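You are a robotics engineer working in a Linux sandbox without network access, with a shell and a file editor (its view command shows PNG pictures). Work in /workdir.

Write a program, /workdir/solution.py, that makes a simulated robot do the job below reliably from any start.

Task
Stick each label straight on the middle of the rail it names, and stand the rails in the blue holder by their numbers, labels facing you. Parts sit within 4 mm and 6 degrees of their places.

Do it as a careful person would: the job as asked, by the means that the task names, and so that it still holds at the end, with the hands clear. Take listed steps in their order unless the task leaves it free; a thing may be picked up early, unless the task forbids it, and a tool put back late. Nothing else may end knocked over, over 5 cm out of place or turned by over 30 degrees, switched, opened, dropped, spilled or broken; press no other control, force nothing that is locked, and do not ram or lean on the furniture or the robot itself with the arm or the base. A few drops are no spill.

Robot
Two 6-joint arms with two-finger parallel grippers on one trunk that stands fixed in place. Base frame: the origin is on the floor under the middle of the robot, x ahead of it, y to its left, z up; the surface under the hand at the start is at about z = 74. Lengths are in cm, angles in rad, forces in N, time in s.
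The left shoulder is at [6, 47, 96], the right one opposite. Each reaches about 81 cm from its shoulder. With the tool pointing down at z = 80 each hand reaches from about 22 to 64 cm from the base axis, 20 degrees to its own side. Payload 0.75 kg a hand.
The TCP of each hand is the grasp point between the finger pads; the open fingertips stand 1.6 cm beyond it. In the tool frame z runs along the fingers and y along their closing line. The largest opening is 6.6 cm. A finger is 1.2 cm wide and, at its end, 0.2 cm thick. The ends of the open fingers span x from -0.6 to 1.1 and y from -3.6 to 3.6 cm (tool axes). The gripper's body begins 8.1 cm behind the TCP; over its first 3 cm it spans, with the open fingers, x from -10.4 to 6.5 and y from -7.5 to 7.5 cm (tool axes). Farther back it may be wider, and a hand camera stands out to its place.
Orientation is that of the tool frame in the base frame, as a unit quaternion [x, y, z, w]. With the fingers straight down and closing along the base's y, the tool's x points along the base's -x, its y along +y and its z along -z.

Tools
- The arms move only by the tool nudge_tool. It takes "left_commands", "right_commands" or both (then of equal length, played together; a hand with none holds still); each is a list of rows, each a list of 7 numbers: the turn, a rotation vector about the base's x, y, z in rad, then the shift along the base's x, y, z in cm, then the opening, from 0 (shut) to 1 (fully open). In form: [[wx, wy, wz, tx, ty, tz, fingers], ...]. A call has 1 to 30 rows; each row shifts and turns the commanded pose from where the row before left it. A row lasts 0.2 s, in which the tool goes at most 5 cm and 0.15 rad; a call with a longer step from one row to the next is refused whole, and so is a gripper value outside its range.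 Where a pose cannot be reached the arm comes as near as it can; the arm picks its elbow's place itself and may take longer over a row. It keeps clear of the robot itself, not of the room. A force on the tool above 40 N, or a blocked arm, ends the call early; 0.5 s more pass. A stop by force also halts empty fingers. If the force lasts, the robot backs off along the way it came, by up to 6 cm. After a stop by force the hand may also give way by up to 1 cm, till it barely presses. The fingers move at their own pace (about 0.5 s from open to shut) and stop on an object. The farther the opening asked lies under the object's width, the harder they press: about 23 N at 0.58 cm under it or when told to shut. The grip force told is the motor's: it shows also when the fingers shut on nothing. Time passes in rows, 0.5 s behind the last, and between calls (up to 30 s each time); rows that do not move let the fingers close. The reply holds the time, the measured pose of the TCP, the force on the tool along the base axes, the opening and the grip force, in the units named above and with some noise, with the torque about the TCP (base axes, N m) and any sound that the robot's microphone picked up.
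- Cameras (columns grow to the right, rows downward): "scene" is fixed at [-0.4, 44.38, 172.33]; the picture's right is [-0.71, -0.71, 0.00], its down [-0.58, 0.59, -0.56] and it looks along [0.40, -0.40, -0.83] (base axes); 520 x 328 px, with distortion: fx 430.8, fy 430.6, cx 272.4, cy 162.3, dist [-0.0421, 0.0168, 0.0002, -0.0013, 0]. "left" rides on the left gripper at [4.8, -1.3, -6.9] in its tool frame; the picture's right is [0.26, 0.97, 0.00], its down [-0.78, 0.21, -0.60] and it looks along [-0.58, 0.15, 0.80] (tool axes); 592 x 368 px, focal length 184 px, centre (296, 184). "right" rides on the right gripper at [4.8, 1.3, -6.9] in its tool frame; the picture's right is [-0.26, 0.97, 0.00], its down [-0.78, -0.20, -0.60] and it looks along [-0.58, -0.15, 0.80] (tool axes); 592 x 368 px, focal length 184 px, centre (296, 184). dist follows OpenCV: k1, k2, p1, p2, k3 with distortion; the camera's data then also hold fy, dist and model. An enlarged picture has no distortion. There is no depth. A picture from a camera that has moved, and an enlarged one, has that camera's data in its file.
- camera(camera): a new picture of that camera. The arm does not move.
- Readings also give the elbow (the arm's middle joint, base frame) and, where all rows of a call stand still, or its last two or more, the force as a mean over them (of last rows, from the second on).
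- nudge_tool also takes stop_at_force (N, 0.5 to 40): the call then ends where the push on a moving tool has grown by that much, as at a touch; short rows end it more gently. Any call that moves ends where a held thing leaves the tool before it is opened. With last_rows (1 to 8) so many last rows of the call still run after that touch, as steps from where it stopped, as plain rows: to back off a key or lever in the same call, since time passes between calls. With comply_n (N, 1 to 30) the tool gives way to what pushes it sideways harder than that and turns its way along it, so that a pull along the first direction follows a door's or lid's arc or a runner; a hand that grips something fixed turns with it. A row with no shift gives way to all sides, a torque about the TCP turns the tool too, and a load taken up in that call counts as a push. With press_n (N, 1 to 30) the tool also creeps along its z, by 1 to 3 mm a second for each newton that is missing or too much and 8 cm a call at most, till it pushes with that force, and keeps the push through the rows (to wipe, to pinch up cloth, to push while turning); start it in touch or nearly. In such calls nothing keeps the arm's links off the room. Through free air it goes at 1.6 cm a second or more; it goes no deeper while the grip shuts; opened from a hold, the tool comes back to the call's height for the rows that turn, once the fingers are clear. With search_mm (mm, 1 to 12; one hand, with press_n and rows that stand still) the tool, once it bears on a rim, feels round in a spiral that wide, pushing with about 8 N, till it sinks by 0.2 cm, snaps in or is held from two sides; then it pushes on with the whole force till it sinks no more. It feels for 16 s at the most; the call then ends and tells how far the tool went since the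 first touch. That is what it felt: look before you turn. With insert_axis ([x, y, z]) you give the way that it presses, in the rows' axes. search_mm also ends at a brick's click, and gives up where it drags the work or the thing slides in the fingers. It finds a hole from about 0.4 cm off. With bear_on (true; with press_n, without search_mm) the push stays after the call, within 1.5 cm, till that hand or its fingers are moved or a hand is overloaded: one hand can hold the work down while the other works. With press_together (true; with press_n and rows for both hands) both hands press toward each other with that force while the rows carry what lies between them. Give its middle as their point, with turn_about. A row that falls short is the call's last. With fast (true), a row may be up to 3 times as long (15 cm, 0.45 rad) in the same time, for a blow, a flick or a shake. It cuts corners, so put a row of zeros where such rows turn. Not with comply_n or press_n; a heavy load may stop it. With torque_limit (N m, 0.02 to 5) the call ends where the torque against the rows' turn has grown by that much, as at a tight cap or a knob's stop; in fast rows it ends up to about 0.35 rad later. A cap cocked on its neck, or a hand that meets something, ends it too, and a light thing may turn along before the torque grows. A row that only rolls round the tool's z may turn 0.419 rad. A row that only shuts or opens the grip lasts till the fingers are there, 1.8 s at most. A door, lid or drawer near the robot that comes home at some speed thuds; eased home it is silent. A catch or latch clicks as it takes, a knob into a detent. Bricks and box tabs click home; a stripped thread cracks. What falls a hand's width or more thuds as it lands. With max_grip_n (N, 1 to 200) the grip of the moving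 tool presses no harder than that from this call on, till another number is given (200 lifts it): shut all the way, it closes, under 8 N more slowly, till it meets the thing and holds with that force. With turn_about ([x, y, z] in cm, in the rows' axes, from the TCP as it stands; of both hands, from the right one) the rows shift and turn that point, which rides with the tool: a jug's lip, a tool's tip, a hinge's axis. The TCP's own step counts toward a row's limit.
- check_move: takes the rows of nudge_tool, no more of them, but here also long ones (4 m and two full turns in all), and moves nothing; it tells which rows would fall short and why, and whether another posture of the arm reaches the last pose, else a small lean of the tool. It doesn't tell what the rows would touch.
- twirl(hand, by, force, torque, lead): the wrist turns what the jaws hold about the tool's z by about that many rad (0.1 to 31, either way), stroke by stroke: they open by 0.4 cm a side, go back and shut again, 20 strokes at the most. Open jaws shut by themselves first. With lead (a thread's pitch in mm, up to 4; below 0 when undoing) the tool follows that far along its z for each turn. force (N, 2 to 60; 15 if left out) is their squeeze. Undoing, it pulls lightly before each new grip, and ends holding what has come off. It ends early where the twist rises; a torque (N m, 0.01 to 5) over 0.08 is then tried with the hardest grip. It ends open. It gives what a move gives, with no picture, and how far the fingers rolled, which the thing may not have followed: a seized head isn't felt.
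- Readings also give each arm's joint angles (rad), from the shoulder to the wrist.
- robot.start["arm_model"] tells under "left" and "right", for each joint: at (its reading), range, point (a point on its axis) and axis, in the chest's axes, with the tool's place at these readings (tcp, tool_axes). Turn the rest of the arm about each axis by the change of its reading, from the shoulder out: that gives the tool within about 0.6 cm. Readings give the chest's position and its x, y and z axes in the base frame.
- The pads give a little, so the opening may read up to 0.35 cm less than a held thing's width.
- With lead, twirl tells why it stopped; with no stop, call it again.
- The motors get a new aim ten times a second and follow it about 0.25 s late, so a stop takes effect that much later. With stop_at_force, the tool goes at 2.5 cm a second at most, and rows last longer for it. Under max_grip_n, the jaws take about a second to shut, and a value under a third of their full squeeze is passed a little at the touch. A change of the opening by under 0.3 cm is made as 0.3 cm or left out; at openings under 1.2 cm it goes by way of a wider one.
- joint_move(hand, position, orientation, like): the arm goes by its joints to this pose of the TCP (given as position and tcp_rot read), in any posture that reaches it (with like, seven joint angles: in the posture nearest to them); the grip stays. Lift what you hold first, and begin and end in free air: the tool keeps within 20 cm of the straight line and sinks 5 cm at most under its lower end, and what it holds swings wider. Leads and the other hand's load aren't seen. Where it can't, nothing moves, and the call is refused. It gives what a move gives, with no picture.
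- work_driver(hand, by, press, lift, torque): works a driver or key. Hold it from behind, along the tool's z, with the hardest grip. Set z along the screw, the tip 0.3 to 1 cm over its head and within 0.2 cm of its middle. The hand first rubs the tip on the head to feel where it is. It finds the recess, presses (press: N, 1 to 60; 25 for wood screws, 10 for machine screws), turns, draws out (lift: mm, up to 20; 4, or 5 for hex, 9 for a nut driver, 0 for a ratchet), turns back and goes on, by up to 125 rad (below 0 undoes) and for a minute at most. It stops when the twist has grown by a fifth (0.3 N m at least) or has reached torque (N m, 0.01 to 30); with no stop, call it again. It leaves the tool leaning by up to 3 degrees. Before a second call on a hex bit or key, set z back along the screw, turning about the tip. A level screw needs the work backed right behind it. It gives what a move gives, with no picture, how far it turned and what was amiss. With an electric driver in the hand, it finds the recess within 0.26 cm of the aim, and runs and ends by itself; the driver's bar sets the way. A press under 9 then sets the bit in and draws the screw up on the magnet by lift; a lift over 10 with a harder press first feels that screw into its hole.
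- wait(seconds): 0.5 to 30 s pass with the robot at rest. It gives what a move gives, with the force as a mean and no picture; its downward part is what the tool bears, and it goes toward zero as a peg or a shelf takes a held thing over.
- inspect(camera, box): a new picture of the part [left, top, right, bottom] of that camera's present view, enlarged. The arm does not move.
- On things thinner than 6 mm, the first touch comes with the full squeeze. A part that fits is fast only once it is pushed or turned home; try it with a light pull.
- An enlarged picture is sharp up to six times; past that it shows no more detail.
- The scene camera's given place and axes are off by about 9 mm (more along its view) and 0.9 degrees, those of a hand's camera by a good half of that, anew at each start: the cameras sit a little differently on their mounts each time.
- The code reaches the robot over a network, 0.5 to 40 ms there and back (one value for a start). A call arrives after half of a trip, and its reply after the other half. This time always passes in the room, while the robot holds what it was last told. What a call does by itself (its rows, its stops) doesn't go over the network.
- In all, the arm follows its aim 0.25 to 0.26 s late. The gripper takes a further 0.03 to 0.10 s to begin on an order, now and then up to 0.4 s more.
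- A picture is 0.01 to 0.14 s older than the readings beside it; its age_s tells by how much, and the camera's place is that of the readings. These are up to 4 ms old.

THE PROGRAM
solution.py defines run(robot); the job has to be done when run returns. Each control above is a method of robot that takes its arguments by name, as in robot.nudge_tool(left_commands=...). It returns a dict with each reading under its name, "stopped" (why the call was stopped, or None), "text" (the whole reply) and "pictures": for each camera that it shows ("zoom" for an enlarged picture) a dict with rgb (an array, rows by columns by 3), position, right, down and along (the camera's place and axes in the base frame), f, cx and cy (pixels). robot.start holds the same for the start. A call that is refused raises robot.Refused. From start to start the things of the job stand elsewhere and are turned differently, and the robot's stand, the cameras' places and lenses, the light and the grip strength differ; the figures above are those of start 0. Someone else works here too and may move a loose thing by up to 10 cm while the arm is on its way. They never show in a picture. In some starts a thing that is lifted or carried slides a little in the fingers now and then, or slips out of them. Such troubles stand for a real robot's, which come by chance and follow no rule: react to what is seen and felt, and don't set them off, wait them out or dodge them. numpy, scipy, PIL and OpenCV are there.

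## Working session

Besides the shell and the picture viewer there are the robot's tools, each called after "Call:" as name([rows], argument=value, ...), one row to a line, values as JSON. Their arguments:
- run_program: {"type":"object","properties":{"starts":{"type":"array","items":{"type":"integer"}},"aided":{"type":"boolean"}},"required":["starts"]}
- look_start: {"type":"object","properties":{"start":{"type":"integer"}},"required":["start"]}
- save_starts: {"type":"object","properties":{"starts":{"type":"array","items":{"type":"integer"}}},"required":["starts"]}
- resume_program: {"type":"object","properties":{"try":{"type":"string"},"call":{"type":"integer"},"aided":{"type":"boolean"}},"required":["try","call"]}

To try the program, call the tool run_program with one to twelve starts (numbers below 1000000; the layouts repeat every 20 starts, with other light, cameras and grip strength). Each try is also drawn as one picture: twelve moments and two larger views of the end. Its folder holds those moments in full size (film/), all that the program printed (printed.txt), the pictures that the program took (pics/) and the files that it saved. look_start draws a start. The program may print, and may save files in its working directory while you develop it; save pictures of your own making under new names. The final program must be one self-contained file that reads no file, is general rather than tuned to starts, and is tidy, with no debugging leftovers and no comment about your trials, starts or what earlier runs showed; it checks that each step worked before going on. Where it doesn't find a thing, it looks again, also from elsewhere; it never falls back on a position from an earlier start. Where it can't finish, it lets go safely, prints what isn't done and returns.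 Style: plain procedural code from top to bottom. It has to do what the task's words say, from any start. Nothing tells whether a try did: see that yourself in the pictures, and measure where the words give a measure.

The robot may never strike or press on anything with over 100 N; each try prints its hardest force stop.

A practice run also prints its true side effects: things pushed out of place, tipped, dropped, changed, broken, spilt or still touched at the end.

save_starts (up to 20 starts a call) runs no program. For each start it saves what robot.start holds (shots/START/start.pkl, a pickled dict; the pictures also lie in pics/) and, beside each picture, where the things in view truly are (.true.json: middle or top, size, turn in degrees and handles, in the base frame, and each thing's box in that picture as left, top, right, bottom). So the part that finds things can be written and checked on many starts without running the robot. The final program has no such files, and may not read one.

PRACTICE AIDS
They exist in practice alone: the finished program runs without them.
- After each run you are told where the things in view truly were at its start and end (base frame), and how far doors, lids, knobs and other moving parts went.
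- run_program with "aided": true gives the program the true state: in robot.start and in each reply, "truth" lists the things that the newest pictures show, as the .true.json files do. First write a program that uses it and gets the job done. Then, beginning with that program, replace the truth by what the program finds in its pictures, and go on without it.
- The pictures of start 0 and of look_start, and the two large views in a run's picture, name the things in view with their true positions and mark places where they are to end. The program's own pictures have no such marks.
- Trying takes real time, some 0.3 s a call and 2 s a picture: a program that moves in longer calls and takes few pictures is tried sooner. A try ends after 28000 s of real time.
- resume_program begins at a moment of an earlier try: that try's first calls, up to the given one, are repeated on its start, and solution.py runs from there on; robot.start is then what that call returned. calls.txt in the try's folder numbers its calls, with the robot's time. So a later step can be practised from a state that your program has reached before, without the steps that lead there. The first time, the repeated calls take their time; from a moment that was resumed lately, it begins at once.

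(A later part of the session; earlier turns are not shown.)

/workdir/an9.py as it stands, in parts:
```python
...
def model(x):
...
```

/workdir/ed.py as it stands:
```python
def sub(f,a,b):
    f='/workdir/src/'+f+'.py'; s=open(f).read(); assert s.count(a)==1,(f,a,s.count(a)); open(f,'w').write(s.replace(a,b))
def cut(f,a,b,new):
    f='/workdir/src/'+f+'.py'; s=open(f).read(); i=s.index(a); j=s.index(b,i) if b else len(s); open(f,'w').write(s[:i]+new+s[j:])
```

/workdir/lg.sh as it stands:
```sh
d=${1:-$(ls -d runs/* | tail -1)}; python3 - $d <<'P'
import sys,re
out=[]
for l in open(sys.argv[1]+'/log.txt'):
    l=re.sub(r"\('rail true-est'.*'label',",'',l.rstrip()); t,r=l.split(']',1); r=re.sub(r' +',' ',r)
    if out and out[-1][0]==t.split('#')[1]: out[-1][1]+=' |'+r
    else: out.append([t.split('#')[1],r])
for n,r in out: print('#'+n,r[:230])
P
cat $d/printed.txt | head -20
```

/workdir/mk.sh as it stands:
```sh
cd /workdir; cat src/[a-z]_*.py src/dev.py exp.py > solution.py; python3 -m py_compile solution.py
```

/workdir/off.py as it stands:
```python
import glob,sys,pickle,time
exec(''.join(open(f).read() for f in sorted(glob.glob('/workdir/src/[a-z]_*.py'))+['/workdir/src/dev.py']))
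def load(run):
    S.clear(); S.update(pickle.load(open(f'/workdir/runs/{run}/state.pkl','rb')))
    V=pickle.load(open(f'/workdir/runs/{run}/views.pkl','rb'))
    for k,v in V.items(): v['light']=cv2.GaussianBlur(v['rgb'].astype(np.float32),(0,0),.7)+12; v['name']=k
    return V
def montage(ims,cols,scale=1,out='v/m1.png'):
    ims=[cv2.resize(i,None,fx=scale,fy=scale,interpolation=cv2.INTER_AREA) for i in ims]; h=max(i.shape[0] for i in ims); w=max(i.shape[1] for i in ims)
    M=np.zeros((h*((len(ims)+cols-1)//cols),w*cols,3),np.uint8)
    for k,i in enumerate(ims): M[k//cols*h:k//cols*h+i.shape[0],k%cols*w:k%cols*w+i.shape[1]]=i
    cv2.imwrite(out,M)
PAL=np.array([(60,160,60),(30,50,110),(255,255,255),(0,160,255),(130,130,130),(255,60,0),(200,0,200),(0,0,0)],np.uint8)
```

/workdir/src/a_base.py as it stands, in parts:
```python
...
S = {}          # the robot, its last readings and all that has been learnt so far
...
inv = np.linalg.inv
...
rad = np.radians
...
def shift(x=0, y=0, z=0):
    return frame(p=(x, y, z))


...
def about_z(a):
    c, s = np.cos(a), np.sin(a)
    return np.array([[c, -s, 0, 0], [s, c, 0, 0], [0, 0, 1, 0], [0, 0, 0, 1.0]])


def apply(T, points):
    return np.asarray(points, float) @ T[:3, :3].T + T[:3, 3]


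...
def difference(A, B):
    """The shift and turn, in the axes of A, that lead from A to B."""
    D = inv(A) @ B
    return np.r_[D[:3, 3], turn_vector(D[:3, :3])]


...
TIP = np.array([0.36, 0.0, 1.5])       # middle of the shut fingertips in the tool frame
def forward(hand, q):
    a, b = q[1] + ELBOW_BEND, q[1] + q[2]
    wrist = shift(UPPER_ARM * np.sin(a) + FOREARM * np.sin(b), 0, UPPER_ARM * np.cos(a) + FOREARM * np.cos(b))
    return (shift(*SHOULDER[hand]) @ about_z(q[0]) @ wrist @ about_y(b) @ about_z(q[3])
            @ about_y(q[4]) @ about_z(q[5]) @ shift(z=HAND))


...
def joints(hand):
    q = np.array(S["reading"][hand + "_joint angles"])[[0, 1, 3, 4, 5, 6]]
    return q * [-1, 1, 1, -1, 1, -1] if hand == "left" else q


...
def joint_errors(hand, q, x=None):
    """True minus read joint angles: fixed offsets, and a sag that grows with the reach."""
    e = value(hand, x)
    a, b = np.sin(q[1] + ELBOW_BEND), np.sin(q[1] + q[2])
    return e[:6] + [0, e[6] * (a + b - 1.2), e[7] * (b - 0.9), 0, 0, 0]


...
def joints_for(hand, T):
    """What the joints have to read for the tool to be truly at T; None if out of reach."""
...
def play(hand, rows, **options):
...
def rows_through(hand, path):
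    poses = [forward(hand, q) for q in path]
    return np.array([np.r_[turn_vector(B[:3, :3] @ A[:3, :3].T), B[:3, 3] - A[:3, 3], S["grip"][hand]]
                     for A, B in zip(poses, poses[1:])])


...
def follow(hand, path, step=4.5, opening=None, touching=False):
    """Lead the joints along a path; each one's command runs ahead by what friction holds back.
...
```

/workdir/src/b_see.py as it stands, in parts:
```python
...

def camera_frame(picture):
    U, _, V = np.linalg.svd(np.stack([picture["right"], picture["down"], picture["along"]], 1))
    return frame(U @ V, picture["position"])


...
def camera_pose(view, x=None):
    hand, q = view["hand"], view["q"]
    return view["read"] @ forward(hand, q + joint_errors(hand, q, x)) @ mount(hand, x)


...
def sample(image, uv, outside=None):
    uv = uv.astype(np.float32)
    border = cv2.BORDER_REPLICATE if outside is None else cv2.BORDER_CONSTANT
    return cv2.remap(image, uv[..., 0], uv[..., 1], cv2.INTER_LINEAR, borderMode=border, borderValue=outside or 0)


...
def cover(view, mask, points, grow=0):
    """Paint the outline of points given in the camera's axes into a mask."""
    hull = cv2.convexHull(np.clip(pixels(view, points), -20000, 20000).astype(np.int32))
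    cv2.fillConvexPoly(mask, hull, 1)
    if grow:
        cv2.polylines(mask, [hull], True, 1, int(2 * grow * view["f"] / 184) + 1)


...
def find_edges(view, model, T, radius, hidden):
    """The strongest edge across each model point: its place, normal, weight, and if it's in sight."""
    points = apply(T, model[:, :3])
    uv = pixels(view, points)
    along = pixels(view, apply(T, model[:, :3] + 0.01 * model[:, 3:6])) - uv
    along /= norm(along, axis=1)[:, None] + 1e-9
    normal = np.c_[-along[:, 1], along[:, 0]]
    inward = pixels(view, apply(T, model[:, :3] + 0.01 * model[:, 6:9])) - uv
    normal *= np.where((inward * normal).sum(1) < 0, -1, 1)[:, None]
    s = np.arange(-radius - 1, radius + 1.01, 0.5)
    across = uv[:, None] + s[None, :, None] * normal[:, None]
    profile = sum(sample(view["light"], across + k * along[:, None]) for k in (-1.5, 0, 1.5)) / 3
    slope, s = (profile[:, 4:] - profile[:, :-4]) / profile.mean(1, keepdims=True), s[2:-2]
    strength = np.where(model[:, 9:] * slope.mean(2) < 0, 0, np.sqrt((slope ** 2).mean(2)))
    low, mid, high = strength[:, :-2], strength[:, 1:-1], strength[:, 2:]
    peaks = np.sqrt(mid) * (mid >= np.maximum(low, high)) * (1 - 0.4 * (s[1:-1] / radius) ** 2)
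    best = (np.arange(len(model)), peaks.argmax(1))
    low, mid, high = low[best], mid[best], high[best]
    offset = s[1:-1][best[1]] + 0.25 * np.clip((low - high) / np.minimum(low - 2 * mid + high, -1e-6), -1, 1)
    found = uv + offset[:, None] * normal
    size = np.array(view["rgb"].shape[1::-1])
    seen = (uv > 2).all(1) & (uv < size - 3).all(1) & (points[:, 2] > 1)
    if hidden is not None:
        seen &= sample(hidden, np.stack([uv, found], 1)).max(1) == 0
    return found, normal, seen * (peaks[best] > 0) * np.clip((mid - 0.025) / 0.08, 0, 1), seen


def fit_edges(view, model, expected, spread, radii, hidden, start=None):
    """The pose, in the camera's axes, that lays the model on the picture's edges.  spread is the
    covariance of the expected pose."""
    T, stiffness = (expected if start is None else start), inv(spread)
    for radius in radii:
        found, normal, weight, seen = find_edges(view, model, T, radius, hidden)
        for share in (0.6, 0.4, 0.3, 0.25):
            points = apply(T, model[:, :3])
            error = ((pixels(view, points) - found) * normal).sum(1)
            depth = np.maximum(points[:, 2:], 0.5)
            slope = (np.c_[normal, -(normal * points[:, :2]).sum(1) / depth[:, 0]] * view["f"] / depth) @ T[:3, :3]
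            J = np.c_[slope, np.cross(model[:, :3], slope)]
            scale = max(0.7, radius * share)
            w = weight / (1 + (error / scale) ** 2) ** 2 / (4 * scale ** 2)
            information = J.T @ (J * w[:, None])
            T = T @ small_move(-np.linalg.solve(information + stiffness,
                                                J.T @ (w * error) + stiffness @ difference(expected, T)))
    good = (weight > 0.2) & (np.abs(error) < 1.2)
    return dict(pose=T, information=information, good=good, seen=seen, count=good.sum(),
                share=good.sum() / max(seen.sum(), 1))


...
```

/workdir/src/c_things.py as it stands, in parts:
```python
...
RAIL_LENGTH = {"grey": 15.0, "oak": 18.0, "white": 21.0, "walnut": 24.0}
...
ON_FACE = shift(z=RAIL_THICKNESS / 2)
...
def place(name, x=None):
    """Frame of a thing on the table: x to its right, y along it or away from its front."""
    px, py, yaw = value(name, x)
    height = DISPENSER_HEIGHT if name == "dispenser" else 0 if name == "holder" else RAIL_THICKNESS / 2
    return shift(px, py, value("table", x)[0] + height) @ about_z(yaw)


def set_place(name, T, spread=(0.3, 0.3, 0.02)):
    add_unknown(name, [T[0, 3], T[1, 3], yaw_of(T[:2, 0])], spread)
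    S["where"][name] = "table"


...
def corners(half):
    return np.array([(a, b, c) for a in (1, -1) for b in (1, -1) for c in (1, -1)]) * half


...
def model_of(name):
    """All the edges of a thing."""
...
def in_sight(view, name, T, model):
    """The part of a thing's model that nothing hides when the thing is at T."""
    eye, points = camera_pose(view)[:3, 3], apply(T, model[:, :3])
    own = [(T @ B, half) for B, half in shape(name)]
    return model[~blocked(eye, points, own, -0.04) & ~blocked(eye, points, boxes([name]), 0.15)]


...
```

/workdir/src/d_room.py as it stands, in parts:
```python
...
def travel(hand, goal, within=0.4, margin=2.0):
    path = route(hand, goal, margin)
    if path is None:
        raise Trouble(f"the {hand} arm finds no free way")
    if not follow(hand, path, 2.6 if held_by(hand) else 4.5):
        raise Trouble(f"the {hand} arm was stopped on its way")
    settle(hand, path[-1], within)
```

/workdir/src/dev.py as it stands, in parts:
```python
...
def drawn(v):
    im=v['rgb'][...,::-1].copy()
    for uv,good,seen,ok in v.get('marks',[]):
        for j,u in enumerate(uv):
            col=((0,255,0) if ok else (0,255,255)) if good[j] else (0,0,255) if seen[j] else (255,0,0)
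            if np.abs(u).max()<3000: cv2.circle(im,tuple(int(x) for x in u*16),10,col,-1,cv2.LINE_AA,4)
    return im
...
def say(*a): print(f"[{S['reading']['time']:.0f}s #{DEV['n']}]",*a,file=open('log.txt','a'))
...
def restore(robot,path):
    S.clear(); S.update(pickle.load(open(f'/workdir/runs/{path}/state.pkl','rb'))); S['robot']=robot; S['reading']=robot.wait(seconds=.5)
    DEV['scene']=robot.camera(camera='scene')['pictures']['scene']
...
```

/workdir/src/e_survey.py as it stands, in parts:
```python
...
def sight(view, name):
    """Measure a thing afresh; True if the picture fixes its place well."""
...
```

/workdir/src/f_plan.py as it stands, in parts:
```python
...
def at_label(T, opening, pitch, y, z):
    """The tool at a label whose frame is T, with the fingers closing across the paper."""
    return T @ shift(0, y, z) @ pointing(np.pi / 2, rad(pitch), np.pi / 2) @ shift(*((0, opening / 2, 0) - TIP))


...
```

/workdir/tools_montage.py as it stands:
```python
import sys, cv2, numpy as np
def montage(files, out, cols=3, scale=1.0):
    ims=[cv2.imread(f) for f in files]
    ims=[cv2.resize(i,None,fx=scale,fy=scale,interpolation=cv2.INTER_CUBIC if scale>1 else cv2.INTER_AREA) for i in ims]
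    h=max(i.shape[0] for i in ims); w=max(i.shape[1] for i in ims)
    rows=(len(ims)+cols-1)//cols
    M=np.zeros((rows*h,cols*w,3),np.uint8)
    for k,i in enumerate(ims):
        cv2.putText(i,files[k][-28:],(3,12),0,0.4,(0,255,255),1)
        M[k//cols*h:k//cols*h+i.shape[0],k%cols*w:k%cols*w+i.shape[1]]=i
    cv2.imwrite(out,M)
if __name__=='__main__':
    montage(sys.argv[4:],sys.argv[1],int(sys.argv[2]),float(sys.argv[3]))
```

```bash
cd /workdir && d=$(ls -d runs/* | tail -1); cut -d']' -f2- $d/log.txt | tr -s ' ' | awk 'NR<=16 || (NR>32 && NR<=41) || (NR>50 && NR<=59) || NR>68'; cat $d/printed.txt
```

```text
 a -0.7 [-1 11 -7 1 1 1] [ 0.18 0.01 -0.04]
 a -0.55 [0 6 3 1 0 1] [ 0.09 -0.14 -0.07]
 a -0.4 [ 0 9 -1 1 0 0] [ 0.1 -0.07 -0.01]
 a -0.25 [ 0 8 0 2 -1 0] [ 0.08 -0.07 -0. ]
 a -0.1 [1 6 4 1 1 1] [ 0.05 -0.13 -0.08]
 a 0.05 [ 1 10 0 1 0 1] [ 0.05 -0.09 0.07]
 a 0.2 [ 1 12 -4 1 4 0] [ 0.03 -0.06 0.03]
 a 0.35 [ 2 8 -1 2 3 0] [ 0.02 -0.06 -0.11]
 a 0.5 [ 2 12 -6 2 4 1] [ 0.01 -0.03 0.02]
 a 0.65 [ 1 8 1 2 3 -1] [-0.01 -0.13 -0.05]
 a 0.8 [2 8 0 2 3 0] [-0.01 -0.08 -0.08]
 a 0.95 [ 2 10 -2 3 3 0] [-0.01 -0.05 0.01]
 a 1.1 [ 2 12 -7 1 4 0] [ 0.02 -0.01 -0.01]
 a 1.25 [ 2 11 -6 1 4 0] [ 0.01 0.01 -0.06]
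 a 1.4 [ 3 15 -11 1 6 0] [-0. 0.04 0.02]
 a 1.4 [ 3 13 -11 1 6 0] [ 0.01 0.06 -0.07]
 b -0.7 [ 0 11 -7 0 4 0] [0.09 0.1 0.52]
 b -0.4 [ 1 11 -6 1 3 1] [0.05 0.1 0.57]
 b -0.1 [ 1 11 -4 1 4 2] [-0.01 0.07 0.58]
 b 0.2 [ 2 10 -5 2 4 3] [-0.03 0.12 0.53]
 b 0.5 [ 3 8 -4 2 3 3] [-0.07 0.13 0.5 ]
 b 0.8 [ 3 13 -10 1 6 2] [-0.06 0.17 0.54]
 b 1.1 [ 4 12 -7 1 5 3] [-0.12 0.12 0.59]
 b 1.4 [ 4 11 -9 2 5 2] [-0.12 0.21 0.5 ]
 b 1.4 [ 4 11 -9 2 7 2] [-0.14 0.18 0.48]
 c -0.7 [ 0 11 -7 4 -1 -3] [-0.01 0.15 0.29]
 c -0.4 [ 1 10 -3 3 -4 0] [-0.02 0.11 0.35]
 c -0.1 [ 1 9 -1 3 -5 1] [-0.05 0.13 0.34]
 c 0.2 [ 2 9 -2 4 -6 2] [-0.07 0.18 0.35]
 c 0.5 [ 3 11 -6 2 -7 3] [-0.04 0.24 0.4 ]
 c 0.8 [ 3 10 -5 3 -6 2] [-0.08 0.25 0.33]
 c 1.1 [ 4 12 -11 3 -2 3] [-0.11 0.3 0.31]
 c 1.4 [ 4 8 -6 4 -2 3] [-0.17 0.26 0.19]
 c 1.4 [ 4 8 -6 4 -2 3] [-0.17 0.26 0.19]
 d -0.7 [ 0 11 -7 3 6 1] [0.06 0.25 0.5 ]
 d 0.3 [ 2 11 -7 3 6 -2] [-0.04 0.27 0.51]
 d 1.3 [ 4 10 -5 1 4 1] [-0.09 0.3 0.5 ]
 d 2.3 [ 6 8 -5 3 2 2] [-0.18 0.39 0.47]
 d 2.3 [ 6 8 -3 3 2 2] [-0.2 0.34 0.5 ]
 d -0.7 [ 0 11 -7 4 -6 3] [-0. 0.19 0.05]
 d 0.3 [ 2 24 -19 2 0 5] [-0.07 0.21 0.37]
 d 1.3 [ 4 24 -20 3 2 4] [-0.17 0.25 0.32]
 d 2.3 [ 6 29 -33 2 7 3] [-0.21 0.41 0.3 ]
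 d 2.3 [ 6 27 -31 2 7 3] [-0.21 0.4 0.24]
 e -0.7 [ 0 11 -6 0 -6 0] [-0.09 -0.02 0.32]
 e 0.3 [ 2 14 -13 2 -5 1] [-0.17 0.14 0.34]
 e 1.3 [ 4 11 -6 4 -4 -1] [-0.34 0.07 0.3 ]
 e 2.3 [ 4 12 -11 3 -4 1] [-0.3 0.15 0.28]
 e 2.3 [ 4 9 -5 3 -4 1] [-0.34 0.06 0.24]
 e -0.7 [ 2 11 -7 0 -4 3] [-0.05 0.1 0.3 ]
 e 0.3 [ 3 17 -9 2 1 2] [-0.16 -0.01 0.5 ]
 e 1.3 [ 3 15 -6 4 -1 0] [-0.19 -0.02 0.48]
 e 2.3 [ 2 10 1 5 -1 1] [-0.23 -0.13 0.4 ]
 e 2.3 [ 2 10 1 5 -1 1] [-0.23 -0.13 0.4 ]
 dir [ 2.1 31.1 -27.8 1.7 -2.6 3.1]
```

```bash
cd /workdir && cat > exp.py <<'E'
def run(robot):
    restore(robot,'036_start44'); h='right'
    for x,y,yaw in ((30,-9,180),(28,-24,165),(31,-12,0)):
      set_place('grey',shift(x,y,75.1)@about_z(rad(yaw)))
      T=place('grey')@ON_FACE@shift(z=4)
      P=lambda s: joints_for(h,at_label(T,0,50,-1.15-0.3*s,2.3-s))
      travel(h,at_label(T,0,50,-0.5,6.3))
      tip=lambda q: apply(inv(T)@forward(h,q+joint_errors(h,q)),TIP)
      for gain,step,nrows in ((0.4,.25,1),(0.7,.25,1),(1,.25,1),(.7,.25,3),(-1,.25,1)):
        E=[]
        for rep in range(2):
            follow(h,[P(-2.5)]); follow(h,[P(-.7)]); s=-.7
            for k in range(10):
                q=joints(h)
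                if gain<0: s+=step; follow(h,[P(s)])
                else:
                    d=P(s+step)-P(s)+gain*(P(s)-q); s+=step
                    play(h,rows_through(h,np.linspace(q,q+d,nrows+1)))
                    S['lead'][h]=np.clip(S['lead'][h]+d-(joints(h)-q),-S['lag'][h],S['lag'][h])
                if k>1: E.append(tip(joints(h))-tip(P(s)))
        E=np.array(E); say(x,y,gain,step,nrows,'mean',E.mean(0).round(2),'rms',np.sqrt((E**2).mean(0)).round(2),'max',abs(E).max(0).round(2))
E
bash mk.sh
```

```text
(no output)
```

Call:
resume_program(try="036_start44", call=104)

```text
start 44: the program ran to its end; ended at 471 s after 367 calls; force stops 0; side effects: lb label grey is still touched; picture: runs/038_start44/film.png
truly, at the start (base frame, cm): walnut rail middle [30.3, 8.8, 74.9], turned -97.0 degrees; walnut rail label middle [30.9, -50.4, 81.6], turned -96.0 degrees; white rail middle [34.3, 30.3, 74.9], turned -111.0 degrees; white rail label middle [32.2, -38.5, 81.6], turned -96.0 degrees; oak rail middle [31.5, 18.7, 74.9], turned -83.0 degrees; oak rail label middle [30.2, -56.4, 81.6], turned -96.0 degrees; grey rail middle [25.9, -14.2, 74.9], turned -102.0 degrees; grey rail label middle [31.5, -44.4, 81.6], turned -96.0 degrees; labelling leaflet middle [66.7, -17.1, 87.3], turned -91.0 degrees
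truly, at the end (base frame, cm): walnut rail middle [30.3, 8.8, 74.9], turned -97.0 degrees; walnut rail label middle [30.9, -50.4, 81.6], turned -96.0 degrees; white rail middle [34.3, 30.3, 74.9], turned -111.0 degrees; white rail label middle [32.2, -38.5, 81.6], turned -96.0 degrees; oak rail middle [31.5, 18.7, 74.9], turned -83.0 degrees; oak rail label middle [30.2, -56.4, 81.6], turned -96.0 degrees; grey rail middle [30.4, -12.1, 74.9], turned -180.0 degrees; grey rail label middle [31.5, -12.4, 78.8], turned 1.0 degrees; part label dispenser middle [35.3, -47.9, 77.7], turned -96.0 degrees; labelling leaflet middle [66.7, -17.1, 87.3], turned -91.0 degrees
```

```bash
cd /workdir && d=$(ls -d runs/* | tail -1); cut -d']' -f2- $d/log.txt | tr -s ' '; cat $d/printed.txt
```

```text
 30 -9 0.4 0.25 1 mean [-0.02 0.01 -0.01] rms [0.04 0.06 0.06] max [0.08 0.11 0.11]
 30 -9 0.7 0.25 1 mean [ 0.01 0. -0.01] rms [0.04 0.05 0.09] max [0.1 0.1 0.19]
 30 -9 1 0.25 1 mean [-0. -0. -0.] rms [0.05 0.06 0.12] max [0.13 0.09 0.24]
 30 -9 0.7 0.25 3 mean [-0.03 0.01 -0.01] rms [0.06 0.07 0.11] max [0.12 0.14 0.22]
 30 -9 -1 0.25 1 mean [-0.06 -0.02 -0.06] rms [0.07 0.05 0.12] max [0.15 0.12 0.2 ]
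 28 -24 0.4 0.25 1 mean [-0. -0. -0.] rms [0.04 0.07 0.06] max [0.08 0.13 0.15]
 28 -24 0.7 0.25 1 mean [-0. 0.04 -0. ] rms [0.05 0.08 0.06] max [0.1 0.15 0.09]
 28 -24 1 0.25 1 mean [ 0.01 0.01 -0.01] rms [0.03 0.08 0.08] max [0.06 0.19 0.15]
 28 -24 0.7 0.25 3 mean [ 0. -0.01 -0. ] rms [0.04 0.06 0.08] max [0.09 0.13 0.17]
 28 -24 -1 0.25 1 mean [-0.05 -0.05 -0.02] rms [0.07 0.08 0.06] max [0.18 0.15 0.11]
 31 -12 0.4 0.25 1 mean [0.04 0.01 0.02] rms [0.09 0.05 0.05] max [0.18 0.09 0.11]
 31 -12 0.7 0.25 1 mean [ 0.02 -0.01 0. ] rms [0.08 0.08 0.07] max [0.18 0.17 0.14]
 31 -12 1 0.25 1 mean [-0.01 0.01 0.01] rms [0.11 0.1 0.08] max [0.21 0.17 0.14]
 31 -12 0.7 0.25 3 mean [ 0. -0. -0.] rms [0.06 0.04 0.06] max [0.12 0.06 0.11]
 31 -12 -1 0.25 1 mean [ 0.01 -0.02 0.02] rms [0.1 0.07 0.09] max [0.18 0.13 0.17]
```

```bash
cd /workdir && cat > sm2.py <<'E'
import sys,re,glob
for d in sorted(sum((glob.glob(f'runs/{p}*') for p in sys.argv[1:]),[])):
    L=open(d+'/log.txt').read().split('\n'); seq=[]; m=None; go=False
    for l in L:
        if not l: continue
        r=l.split(']',1)[1].strip(); v=[float(x) for x in re.findall(r'-?\d+\.?\d*',r)]
        if r.startswith('pick'): pitch=v[0]
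        if r.startswith('match'): m=v; name=r.split()[1]
        if r.startswith('tip'):
            s=f"({v[1]:.1f},{v[2]:.1f})"+(f"{m[0]:+.2f}{m[1]:+.2f} t{m[3]:.0f} h{v[-1]:.1f}" if m and m[-1]>.75 else '?'); m=None
            seq=seq+[s] if go else [s]
        if r.startswith('aim'): go=True
        if r.startswith('LABEL'): print(d[-2:],name[:3],int(pitch),' | '.join(seq[:-2]),'=>',v[:2]); go=False
E
python3 sm2.py 035 036
```

```text
40 gre 75 (-1.9,0.8)-0.08-0.03 t0 h1.7 | (-3.0,0.1)-0.08-0.02 t1 h1.1 | (-3.4,0.0)-0.08+0.01 t0 h1.0 | (-3.5,0.6)-0.10-0.04 t1 h0.9 => [-0.09, -0.04]
40 oak 70 (-1.9,0.8)-0.01+0.01 t0 h1.8 | (-2.7,0.1)-0.01-0.00 t0 h1.3 | (-3.0,-0.0)-0.06-0.01 t0 h1.0 | (-3.3,0.6)-0.07-0.03 t4 h0.9 => [-0.07, -0.02]
40 whi 55 (-1.4,0.6)-0.00+0.13 t-0 h1.7 | (-2.3,0.1)+0.01+0.15 t-1 h1.5 | (-2.4,0.4)-0.01+0.10 t-0 h1.7 | (-3.0,0.7)-0.04+0.08 t4 h0.9 => [-0.04, 0.08]
40 wal 75 (-1.8,0.8)-0.09-0.04 t0 h1.7 | (-2.8,0.1)-0.07+0.01 t-0 h1.2 | (-3.2,-0.1)-0.07-0.01 t0 h0.9 | (-3.3,0.6)-0.09-0.08 t3 h0.9 => [-0.14, -0.03]
41 gre 70 (-1.6,0.5)-0.05+0.11 t-4 h1.7 | (-2.1,0.1)-0.13-0.05 t-4 h1.6 | (-2.5,0.6)-0.15-0.12 t-2 h1.9 | (-2.9,1.0)-0.12-0.36 t5 h2.1 => [-0.17, -0.47]
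41 oak 80 (-1.6,0.6)+0.06+0.09 t-1 h1.7 | (-2.5,0.0)+0.06+0.08 t-1 h1.4 | (-2.8,-0.0)+0.07+0.05 t-0 h1.4 | (-3.1,0.6)+0.04+0.01 t2 h0.9 => [0.06, 0.01]
41 whi 75 (-1.7,0.7)-0.03-0.00 t0 h1.7 | (-2.6,0.1)-0.02+0.02 t-1 h1.4 | (-3.0,0.2)-0.01-0.00 t-1 h0.9 | (-3.3,0.8)-0.04-0.00 t1 h0.9 => [-0.08, -0.03]
41 wal 80 (-1.0,0.5)+0.19+0.23 t-2 h1.8 | (-1.7,0.2)+0.16+0.20 t-3 h1.8 | (-1.8,0.4)+0.15+0.16 t-2 h2.0 | (-2.4,0.8)-0.00+0.06 t6 h2.1 => [-0.03, 0.1]
42 gre 65 (-2.0,0.6)+0.05+0.28 t-2 h1.5 | (-2.5,0.1)-0.02+0.15 t-0 h1.3 | (-3.0,-0.0)-0.04+0.02 t7 h0.9 | (-3.3,0.7)-0.05+0.11 t-0 h0.9 => [-0.08, 0.11]
42 oak 65 (-1.5,0.4)+0.07-0.13 t-0 h1.7 | (-2.1,0.2)+0.04-0.16 t-1 h1.7 | (-2.4,0.1)+0.01-0.19 t-0 h1.7 | (-2.7,0.6)+0.04-0.11 t1 h1.6 => [0.04, -0.13]
42 whi 70 (-1.9,0.7)-0.13-0.10 t-0 h1.7 | (-3.1,0.1)-0.12-0.10 t-0 h0.9 | (-3.6,-0.0)-0.14-0.13 t-0 h0.9 | (-3.8,0.6)-0.14-0.14 t-0 h0.9 => [-0.13, -0.16]
42 wal 65 (-1.4,0.5)-0.00+0.04 t-0 h1.7 | (-2.0,0.2)-0.01+0.03 t-3 h1.7 | (-2.3,0.2)-0.04+0.07 t4 h1.8 | (-2.6,0.7)-0.12-0.04 t1 h1.8 => [-0.12, -0.07]
43 gre 70 (-1.8,0.8)+0.04-0.00 t-2 h1.7 | (-2.5,0.0)+0.06+0.08 t-2 h1.3 | (-2.8,-0.0)+0.04+0.23 t-2 h0.9 | (-3.1,0.6)+0.04+0.18 t-1 h0.9 => [0.05, 0.1]
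43 oak 65 (-1.0,2.3)? | (-1.9,0.0)-0.05-0.03 t-1 h1.6 | (-2.6,-0.0)-0.06-0.06 t0 h1.5 | (-2.9,0.6)-0.00+0.14 t3 h0.9 => [-0.02, 0.02]
43 whi 70 (-1.5,0.5)+0.10-0.03 t0 h1.7 | (-2.4,0.1)+0.14+0.39 t5 h1.2 | (-2.5,-0.0)+0.13+0.48 t6 h1.0 | (-3.1,0.6)+0.11+0.44 t3 h0.9 => [0.08, 0.38]
43 wal 65 (-2.2,0.6)-0.11-0.09 t-1 h1.6 | (-3.1,0.1)-0.10-0.12 t-1 h1.1 | (-3.4,-0.1)-0.10-0.15 t-1 h0.9 | (-3.6,0.6)-0.12-0.16 t-1 h0.9 => [-0.14, -0.15]
45 gre 70 (-1.3,0.5)-0.01+0.20 t1 h1.8 | (-2.1,-0.0)+0.07+0.20 t1 h1.5 | (-2.0,0.1)+0.07+0.37 t4 h1.6 | (-2.4,0.6)+0.33+0.27 t-8 h1.6 => [-0.0, 0.18]
45 oak 65 (-1.4,0.5)+0.07+0.05 t-0 h1.7 | (-2.1,0.0)+0.06+0.13 t0 h1.6 | (-2.1,0.0)+0.12+0.33 t1 h1.6 | (-2.4,0.6)+0.15+0.40 t-0 h1.3 => [0.23, 0.32]
45 whi 70 (-2.2,0.5)-0.00-0.17 t0 h1.6 | (-3.0,0.1)-0.01-0.10 t0 h1.1 | (-3.5,-0.0)-0.02-0.09 t-0 h1.0 | (-3.7,0.6)-0.00-0.11 t2 h0.9 => [0.07, -0.14]
45 wal 70 (-1.6,0.5)-0.16-0.10 t-0 h1.7 | (-2.4,0.0)-0.15-0.07 t-2 h1.5 | (-2.8,0.1)-0.17-0.08 t-1 h1.4 | (-3.1,0.6)-0.16-0.12 t1 h0.9 => [-0.2, -0.08]
46 gre 70 (-2.0,0.6)+0.04-0.05 t-0 h1.6 | (-2.9,0.1)+0.30-0.06 t-1 h1.2 | (-3.3,0.0)+0.28-0.06 t-2 h1.0 | (-3.5,0.7)+0.02-0.16 t6 h0.9 => [-0.02, -0.1]
46 oak 65 (-1.5,0.6)+0.00+0.03 t-0 h1.7 | (-2.2,0.1)-0.03-0.00 t-0 h1.6 | (-2.6,0.0)-0.04-0.02 t0 h1.5 | (-3.0,0.7)-0.03-0.02 t-1 h0.9 => [-0.09, -0.04]
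46 whi 70 (-1.6,0.6)+0.06+0.03 t3 h1.7 | (-2.1,0.1)+0.02-0.06 t-1 h1.6 | (-2.6,0.2)+0.02-0.10 t-3 h1.5 | (-2.9,0.7)-0.00-0.09 t4 h1.5 => [0.03, -0.11]
46 wal 65 (-2.0,0.7)-0.01+0.11 t-1 h1.6 | (-2.7,0.1)+0.00+0.11 t-2 h1.2 | (-3.5,0.0)+0.01+0.07 t-1 h0.9 | (-3.6,0.8)-0.02+0.02 t5 h0.9 => [-0.08, 0.03]
47 gre 65 (-1.3,0.6)+0.10+0.18 t-1 h1.8 | (-1.7,0.1)+0.07+0.15 t-2 h1.6 | (-2.2,0.2)+0.05-0.15 t1 h1.7 | (-2.5,0.7)-0.00-0.11 t5 h2.0 => [-0.2, 0.07]
47 oak 65 (-1.5,0.6)+0.16+0.04 t-0 h1.7 | (-2.6,0.1)+0.17+0.09 t-1 h1.3 | (-3.1,0.0)+0.17+0.09 t-0 h0.9 | (-3.3,0.6)+0.15+0.04 t2 h0.9 => [0.13, 0.04]
48 gre 75 (-1.7,0.6)+0.11-0.10 t-2 h1.7 | (-2.4,0.1)-0.10-0.17 t-2 h1.5 | (-2.7,0.1)-0.10-0.21 t-2 h1.5 | (-2.5,0.7)-0.12+0.43 t1 h1.3 => [-0.14, -0.26]
48 oak 65 (-1.5,0.6)+0.17+0.11 t-1 h1.7 | (-2.3,0.1)+0.18+0.13 t-2 h1.5 | (-2.7,0.1)+0.18+0.07 t-1 h1.4 | (-3.0,0.6)+0.16+0.00 t1 h0.9 => [0.1, 0.01]
48 whi 75 (-1.6,0.8)-0.08+0.16 t-0 h1.7 | (-2.6,0.0)-0.07+0.16 t-1 h1.2 | (-3.1,0.1)-0.05+0.16 t-3 h0.9 | (-3.4,0.7)-0.15+0.22 t-8 h0.9 => [-0.09, 0.11]
48 wal 70 (-1.3,0.5)+0.05+0.19 t-1 h1.7 | (-2.2,0.1)+0.11+0.09 t1 h1.6 | (-2.4,0.0)+0.09+0.05 t1 h1.7 | (-2.9,0.7)? => [0.06, 0.05]
```

```bash
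cd /workdir && bash lg.sh runs/036_start47 | cut -c1-170 | sed -n '1,8p;27,42p'; echo ...; bash lg.sh runs/036_start47 | tail -12 | cut -c1-200; ls runs/036_start47/pics | wc -l; python3 tools_montage.py v/m1.png 2 1 runs/036_start43/064.jpg runs/036_start43/091.jpg runs/036_start49/037.jpg runs/036_start44/037.jpg
```

```text
#21  [[0.6, 1.2, 0.1, 1.1], [0.1, 3.9, 2.2, 2.2], [1.8, 2.9, 3.5, 0.4], [2.6, 0.2, 2.5, 1.8]] [[-0.1, -0.5, -0.5, -0.1], [0.3, 0.3, -0.3, -2.4], [-2.4, -1.2, -0.7, -0.2],
#22  check grey [0.15 0.07 0. ]
#24  check grey [-0.13 -0.04 -0. ] | shut [ 32.13 -21.84 76.08] [-3.2, -1.7, 2.7] gap 5.44 22.0
#25  held rail not measured
#26  slip [-0.03 -0.47 -0.18 0.02 0. -0.02]
#27  check grey [-0.03 0.39 0.01] | short {65: 0} | pick grey 65
#28  check dispenser [ 0.07 -0.12 -0. ]
#29  check dispenser [ 0.01 -0.02 -0. ]
#48  match grey [-0. -0.11] [-0.4 5.3] 0.93 | tip [-0.05 -2.51 0.66] [-0.29, 0.41, 2.0])
#49  match grey [-0.2 -0.22] [-0.2 0. ] 0.88 | tip [ 0.02 -4.47 3.17] [-0.2, 0.11, 0.9])
#50  match grey [-0.21 0.07] [0.2 0. ] 0.96 | tip [-0.27 -3.08 4.18] [-0.2, 0.11, 0.9]) | LABEL grey [-0.2 0.07 0. ] | TRUE label on rail [ 0.19 -0.11 0.9 ] -180.0 0 [75.
#51  check grey [0.03 0.18 0. ]
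#52  check grey [ 0.04 0.01 -0. ] | shut [ 36.22 -27.4 76.22] [-2.0, -1.6, 4.1] gap 5.44 22.0
#53  slip [ 0. -0.17 0.19 -0.04 0. -0. ] | end [-19.81 -3.11 17.3 ] [-3.0, -7.5, 0.9]
#54  slip [-0. -0.21 0.15 -0.04 0. -0. ] | end [-0.31 1.74 0.41] [-5.9, -2.4, 0.0]
#55  slip [ 0. -0.24 0.18 -0.05 0. -0. ] | end [0.07 1.21 0.03] [3.5, 2.2, -1.4]
#56  slip [-0. -0.22 0.15 -0.04 0. -0. ] | end [-0.08 0.39 -0.03] [1.3, 0.7, 0.4]
#57  slip [ 0. -0.22 0.18 -0.05 0. -0. ] | end [-0.26 -0.37 -0.1 ] [1.4, 1.3, 4.6]
#58  slip [-0. -0.21 0.13 -0.04 0.01 -0. ] | end [-0.1 1.31 -0.12] [2.0, 1.7, 0.1]
#59  slip [-0. -0.22 0.12 -0.04 0.01 -0. ] | end [-0.04 0.5 0.01] [-5.2, -2.6, 0.4]
#60  slip [ 0. -0.21 0.18 -0.05 0.01 -0. ] | end [-0.1 -0.37 -0.1 ] [1.2, 0.7, 4.7]
#61  slip [ 0. -0.22 0.17 -0.05 0.01 0. ] | end [0.17 1.11 0.09] [2.5, 1.1, -5.1]
#62  slip [ 0. -0.21 0.15 -0.04 0.01 -0. ] | end [ 0.01 0.51 -0.06] [-1.0, -0.7, -0.7]
#63  slip [ 0.01 -0.21 0.17 -0.05 0.01 0. ] | end [-0.15 -0.33 -0.27] [-1.0, -1.0, 4.0]
...
#152  slip [ 0.02 -0.01 0.04 -0.04 -0. 0. ] | end [0.39 1.25 0.17] [-5.4, -3.1, -0.2]
#153  slip [ 0.02 -0.02 0.04 -0.04 -0. 0. ] | end [-0.21 1.25 -0.04] [4.1, 3.2, -4.0]
#154  slip [ 0.02 -0.02 0.03 -0.04 -0. 0. ] | end [ 0.01 0.42 -0.07] [-2.7, -2.2, -0.7]
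#155  slip [ 0.02 -0.03 0.08 -0.05 -0. 0. ] | end [-0.01 -0.59 -0.05] [0.6, -0.5, 2.2]
#156  slip [ 0.02 -0.02 0.1 -0.05 -0. 0. ] | end [-0.09 -2.38 0.1 ] [1.6, 0.4, 1.1]
#157  slip [ 0.01 -0.02 0.13 -0.05 -0. 0. ] | end [ 0.06 -3.82 0. ] [0.4, -0.3, 1.0]
#158  standing [ 0.12 -0.16 0.16 -0.01 0. 0.01] 222 0.99 | carry white left [ 28. -21.]
#159  check white [-0.23 0.29 -0.01]
#160  check white [-0.03 0.05 0. ]
Setback: the grey rail won't go into its pocket
Setback: the grey rail won't go into its pocket
Setback: the grey rail won't go into its pocket
332
```

View /workdir/v/m1.png

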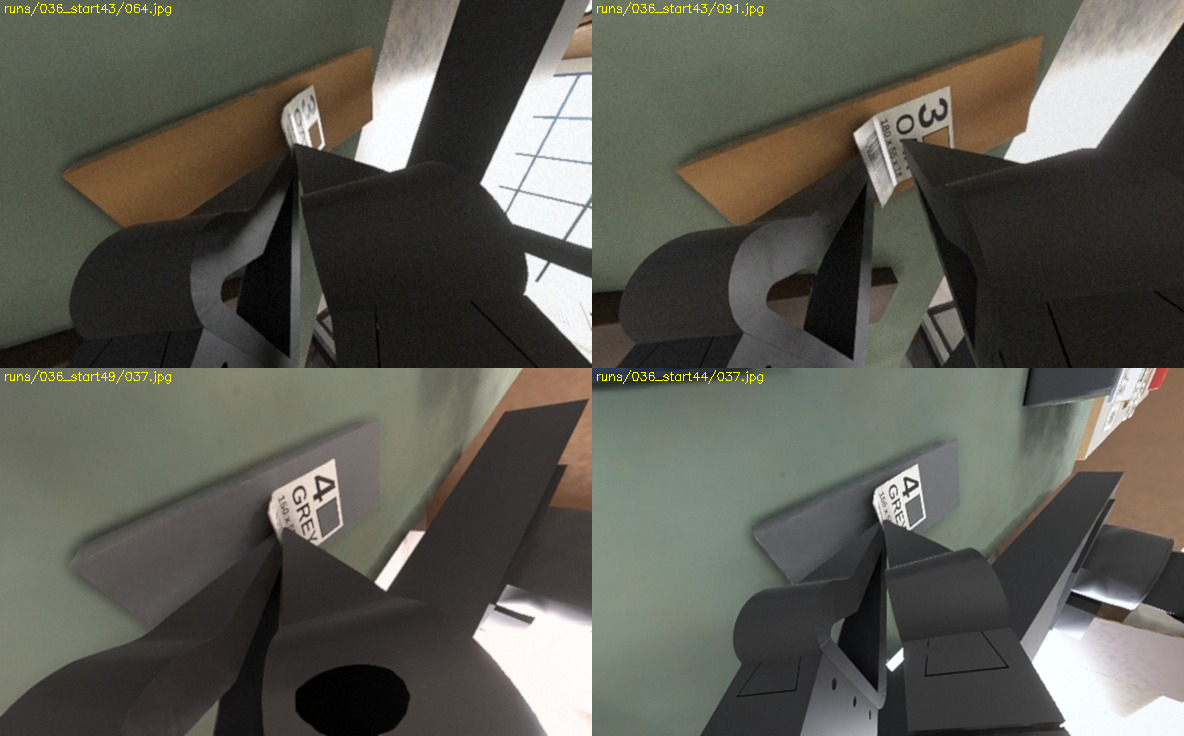

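View /workdir/runs/036_start47/film.png

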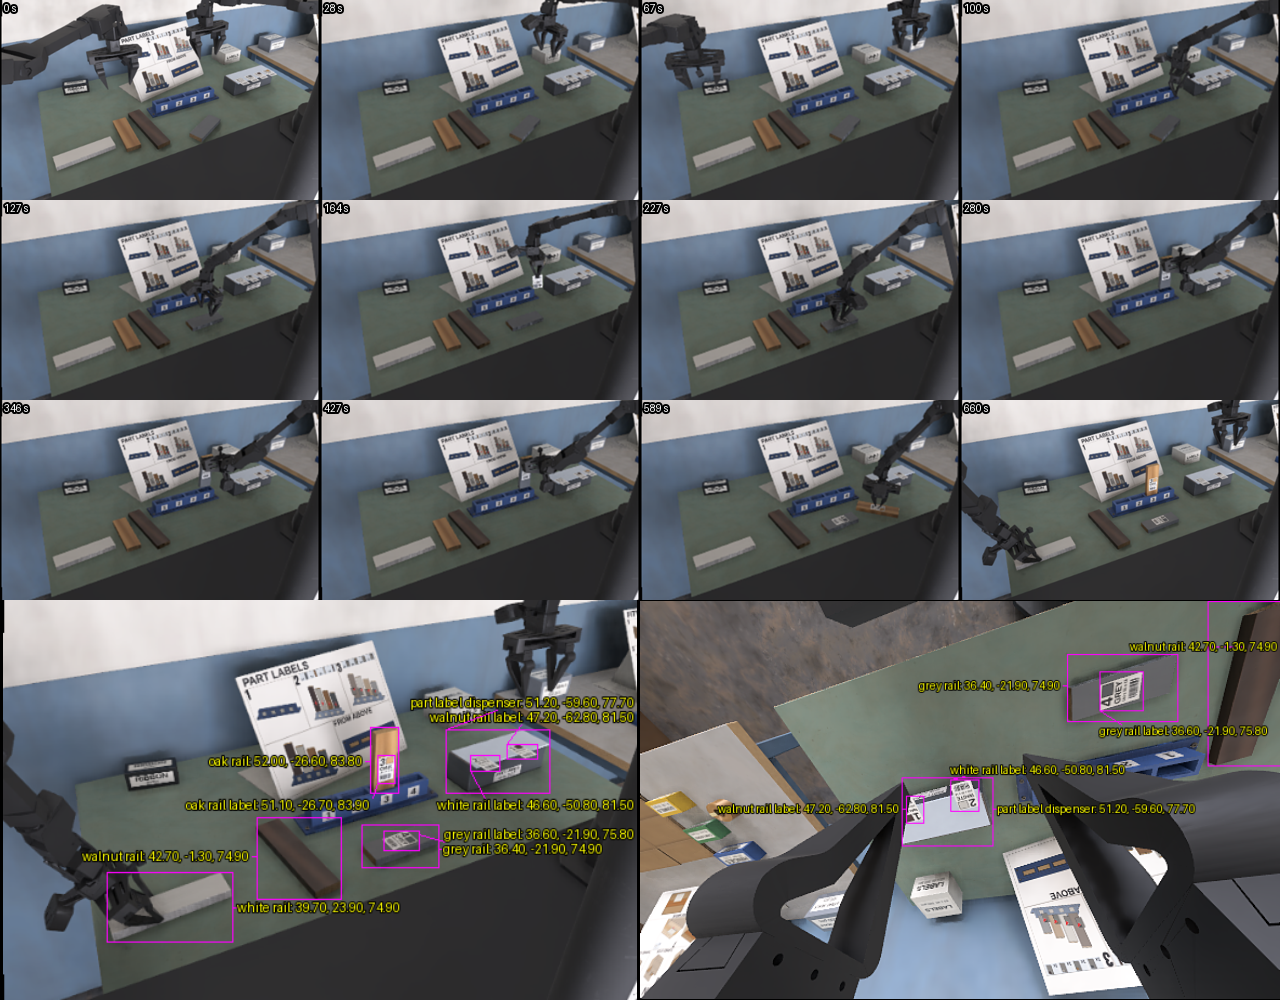

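```bash
cd /workdir && free -m; cat /sys/fs/cgroup/memory.max /sys/fs/cgroup/memory.events 2>/dev/null; df -h /workdir | tail -1; du -sh runs; ls runs/036_start47/pics | sed -n '105,120p' | tr '\n' ' '; grep -n camera runs/036_start47/calls.txt | sed -n '44,52p' | tr '\n' ';'; grep -E "^0(37|36) " runs/036_start49/notes.txt runs/036_start44/notes.txt
```

```text
               total        used        free      shared  buff/cache   available
Mem:            3984         303        3717          13         176        3681
Swap:              0           0           0
/dev/vda        252G  5.1G   77G   7% /
3.7G	runs
238_right.json 238_right.png 243_right.json 243_right.png 248_right.json 248_right.png 252_right.json 252_right.png 254_right.json 254_right.png 259_right.json 259_right.png 263_right.json 263_right.png 270_right.json 270_right.png 218:218 254.1 s camera;222:222 261.0 s camera;224:224 265.3 s camera;228:228 267.5 s camera;232:232 269.7 s camera;239:239 274.4 s camera;243:243 276.8 s camera;246:246 278.3 s camera;248:248 279.3 s camera;runs/036_start49/notes.txt:036 grey ok 88 0.73
runs/036_start49/notes.txt:037 grey NO 63 0.53
runs/036_start44/notes.txt:036 grey ok 80 0.67
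runs/036_start44/notes.txt:037 grey NO 69 0.61
```

```bash
cd /workdir && dmesg 2>/dev/null | grep -i -E "oom|killed" | tail -3; cat > an28.py <<'E'
from off import *
ims=[]
def setx(v): S['x']=v['x'].copy(); S['index']=v['index']
for run,n in (('036_start49','037'),('036_start44','037'),('036_start44','042'),('036_start49','036')):
    V=load(run); v=V[n]; P=S['P']; setx(v); S['P']=P[:len(S['x']),:len(S['x'])].copy(); S['where']={k:'table' for k in S['where']}; S['on rail']={}
    i=S['index']['grey']; S['P'][i,:]=0; S['P'][:,i]=0; S['P'][i,i]=np.eye(3)*1e-4
    cover(v, v["hidden"], apply(inv(camera_pose(v)) @ place('grey') @ ON_FACE, corners((2.3, 3.5, 0))))
    p=place('grey'); print(sight(v,'grey'),difference(p,place('grey')).round(2),NOTES[-1])
    ims.append(drawn(v)[20:250,30:420])
montage(ims,2,1.6)
E
python3 an28.py
```

```text
False [ 0.  0.  0.  0.  0. -0.] 037 grey NO 64 0.53
False [0. 0. 0. 0. 0. 0.] 037 grey NO 70 0.61
False [0. 0. 0. 0. 0. 0.] 042 grey NO 69 0.57
True [-0.01 -0.04 -0.    0.    0.   -0.  ] 036 grey ok 88 0.73
```

View /workdir/v/m1.png

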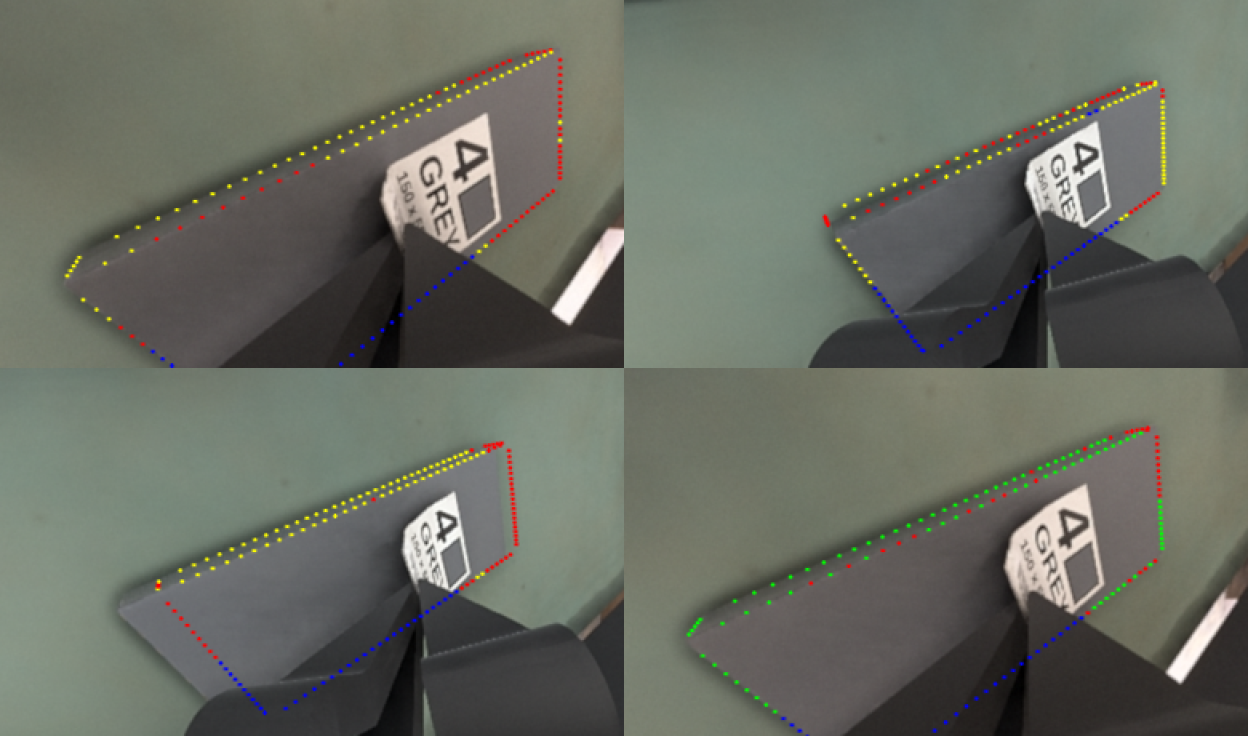

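```bash
cd /workdir && python3 - <<'E'
from ed import *
sub('b_see','''    profile = sum(sample(view["light"], across + k * along[:, None]) for k in (-1.5, 0, 1.5)) / 3
    slope, s = (profile[:, 4:] - profile[:, :-4]) / profile.mean(1, keepdims=True), s[2:-2]
    strength = np.where(model[:, 9:] * slope.mean(2) < 0, 0, np.sqrt((slope ** 2).mean(2)))
''','''    profile = np.mean([sample(view["light"], across + k * along[:, None]) for k in ALONG], axis=0)
    slope, s = (profile[:, 4:] - profile[:, :-4]) / profile.mean(1, keepdims=True), s[2:-2]
    greenness = slope @ np.float32((-0.5, 1, -0.5))
    strength = np.where(model[:, 9:] * slope.mean(2) < 0, 0, np.sqrt((slope ** 2).mean(2) + GK * greenness ** 2))
''')
sub('b_see','def camera_frame','ALONG, GK = (-1.5, 0, 1.5), 0\n\n\ndef camera_frame')
E
cat > an29.py <<'E'
from off import *
import off,collections
def setx(v): S['x']=v['x'].copy(); S['index']=v['index']
CFG=[((-1.5,0,1.5),0),((-1.5,0,1.5),1),((-3,-1.5,0,1.5,3),1),((-3,-1.5,0,1.5,3),2)]
R=collections.defaultdict(list)
for run in ('035_start40','035_start41','036_start42','036_start43','036_start44','036_start45','036_start46','036_start48','036_start49'):
    V=load(run); ks=sorted(V); notes=open(f'runs/{run}/notes.txt').read().split('\n')
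    for l in notes:
        if not l: continue
        n,what,ok,c,sh=l.split()
        if what not in RAIL_LENGTH and what not in('holder',) or int(n)<22 or ks.index(n)+1>=len(ks) or float(sh)<.5: continue
        v=V[n]; setx(V[ks[ks.index(n)+1]]); S['where']={what:'table'}; S['on rail']={}
        T=place(what); m=in_sight(v,what,T,model_of(what)); E=inv(camera_pose(v))@T
        if len(m)<60: continue
        row=[]
        for off.ALONG,off.GK in CFG:
            sp=np.diag(np.square((.1,.1,.1,.006,.006,.006)))
            f=fit_edges(v,m,E,sp,(3,2,2),v['hidden']); g=fit_edges(v,m,E@shift(1.3,1.2)@about_z(.1),sp,(3,2,2),v['hidden'])
            row.append((f['share'],g['share'],*(1/np.sqrt(np.diag(f['information'])[:2]+1))))
        if row[0][0]>.45: R[what].append(row)
for k,r in R.items():
    r=np.array(r); print(k,len(r))
    for j,c in enumerate(CFG): print('  ',len(c[0]),c[1],'right',np.percentile(r[:,j,0],[2,10,50]).round(2),'wrong',np.percentile(r[:,j,1],[50,90,98]).round(2),'sd',np.percentile(r[:,j,2:],90,axis=0).round(3))
E
python3 an29.py
```

```text
grey 144
   3 0 right [0.6  0.67 0.78] wrong [0.11 0.16 0.21] sd [0.017 0.062]
   3 1 right [0.68 0.76 0.93] wrong [0.11 0.17 0.2 ] sd [0.016 0.055]
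   5 1 right [0.69 0.76 0.94] wrong [0.11 0.17 0.21] sd [0.017 0.054]
   5 2 right [0.67 0.78 0.96] wrong [0.11 0.17 0.21] sd [0.017 0.046]
holder 223
   3 0 right [0.71 0.77 0.9 ] wrong [0.3  0.4  0.59] sd [0.044 0.029]
   3 1 right [0.71 0.77 0.89] wrong [0.3  0.4  0.58] sd [0.044 0.03 ]
   5 1 right [0.71 0.77 0.9 ] wrong [0.3  0.42 0.61] sd [0.042 0.029]
   5 2 right [0.71 0.77 0.89] wrong [0.3  0.42 0.6 ] sd [0.042 0.029]
oak 149
   3 0 right [0.73 0.78 0.95] wrong [0.13 0.21 0.32] sd [0.013 0.06 ]
   3 1 right [0.73 0.79 0.95] wrong [0.13 0.21 0.33] sd [0.013 0.06 ]
   5 1 right [0.72 0.79 0.95] wrong [0.13 0.2  0.31] sd [0.013 0.06 ]
   5 2 right [0.73 0.79 0.96] wrong [0.13 0.2  0.31] sd [0.013 0.06 ]
white 160
   3 0 right [0.75 0.86 0.99] wrong [0.11 0.18 0.25] sd [0.018 0.066]
   3 1 right [0.75 0.89 0.99] wrong [0.11 0.18 0.26] sd [0.018 0.066]
   5 1 right [0.75 0.89 0.99] wrong [0.12 0.18 0.26] sd [0.018 0.066]
   5 2 right [0.75 0.9  0.99] wrong [0.12 0.19 0.27] sd [0.018 0.066]
walnut 158
   3 0 right [0.72 0.79 0.91] wrong [0.14 0.28 0.4 ] sd [0.026 0.078]
   3 1 right [0.72 0.81 0.93] wrong [0.14 0.29 0.4 ] sd [0.024 0.078]
   5 1 right [0.72 0.81 0.94] wrong [0.15 0.27 0.41] sd [0.024 0.079]
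   5 2 right [0.73 0.81 0.94] wrong [0.15 0.28 0.37] sd [0.023 0.079]
```

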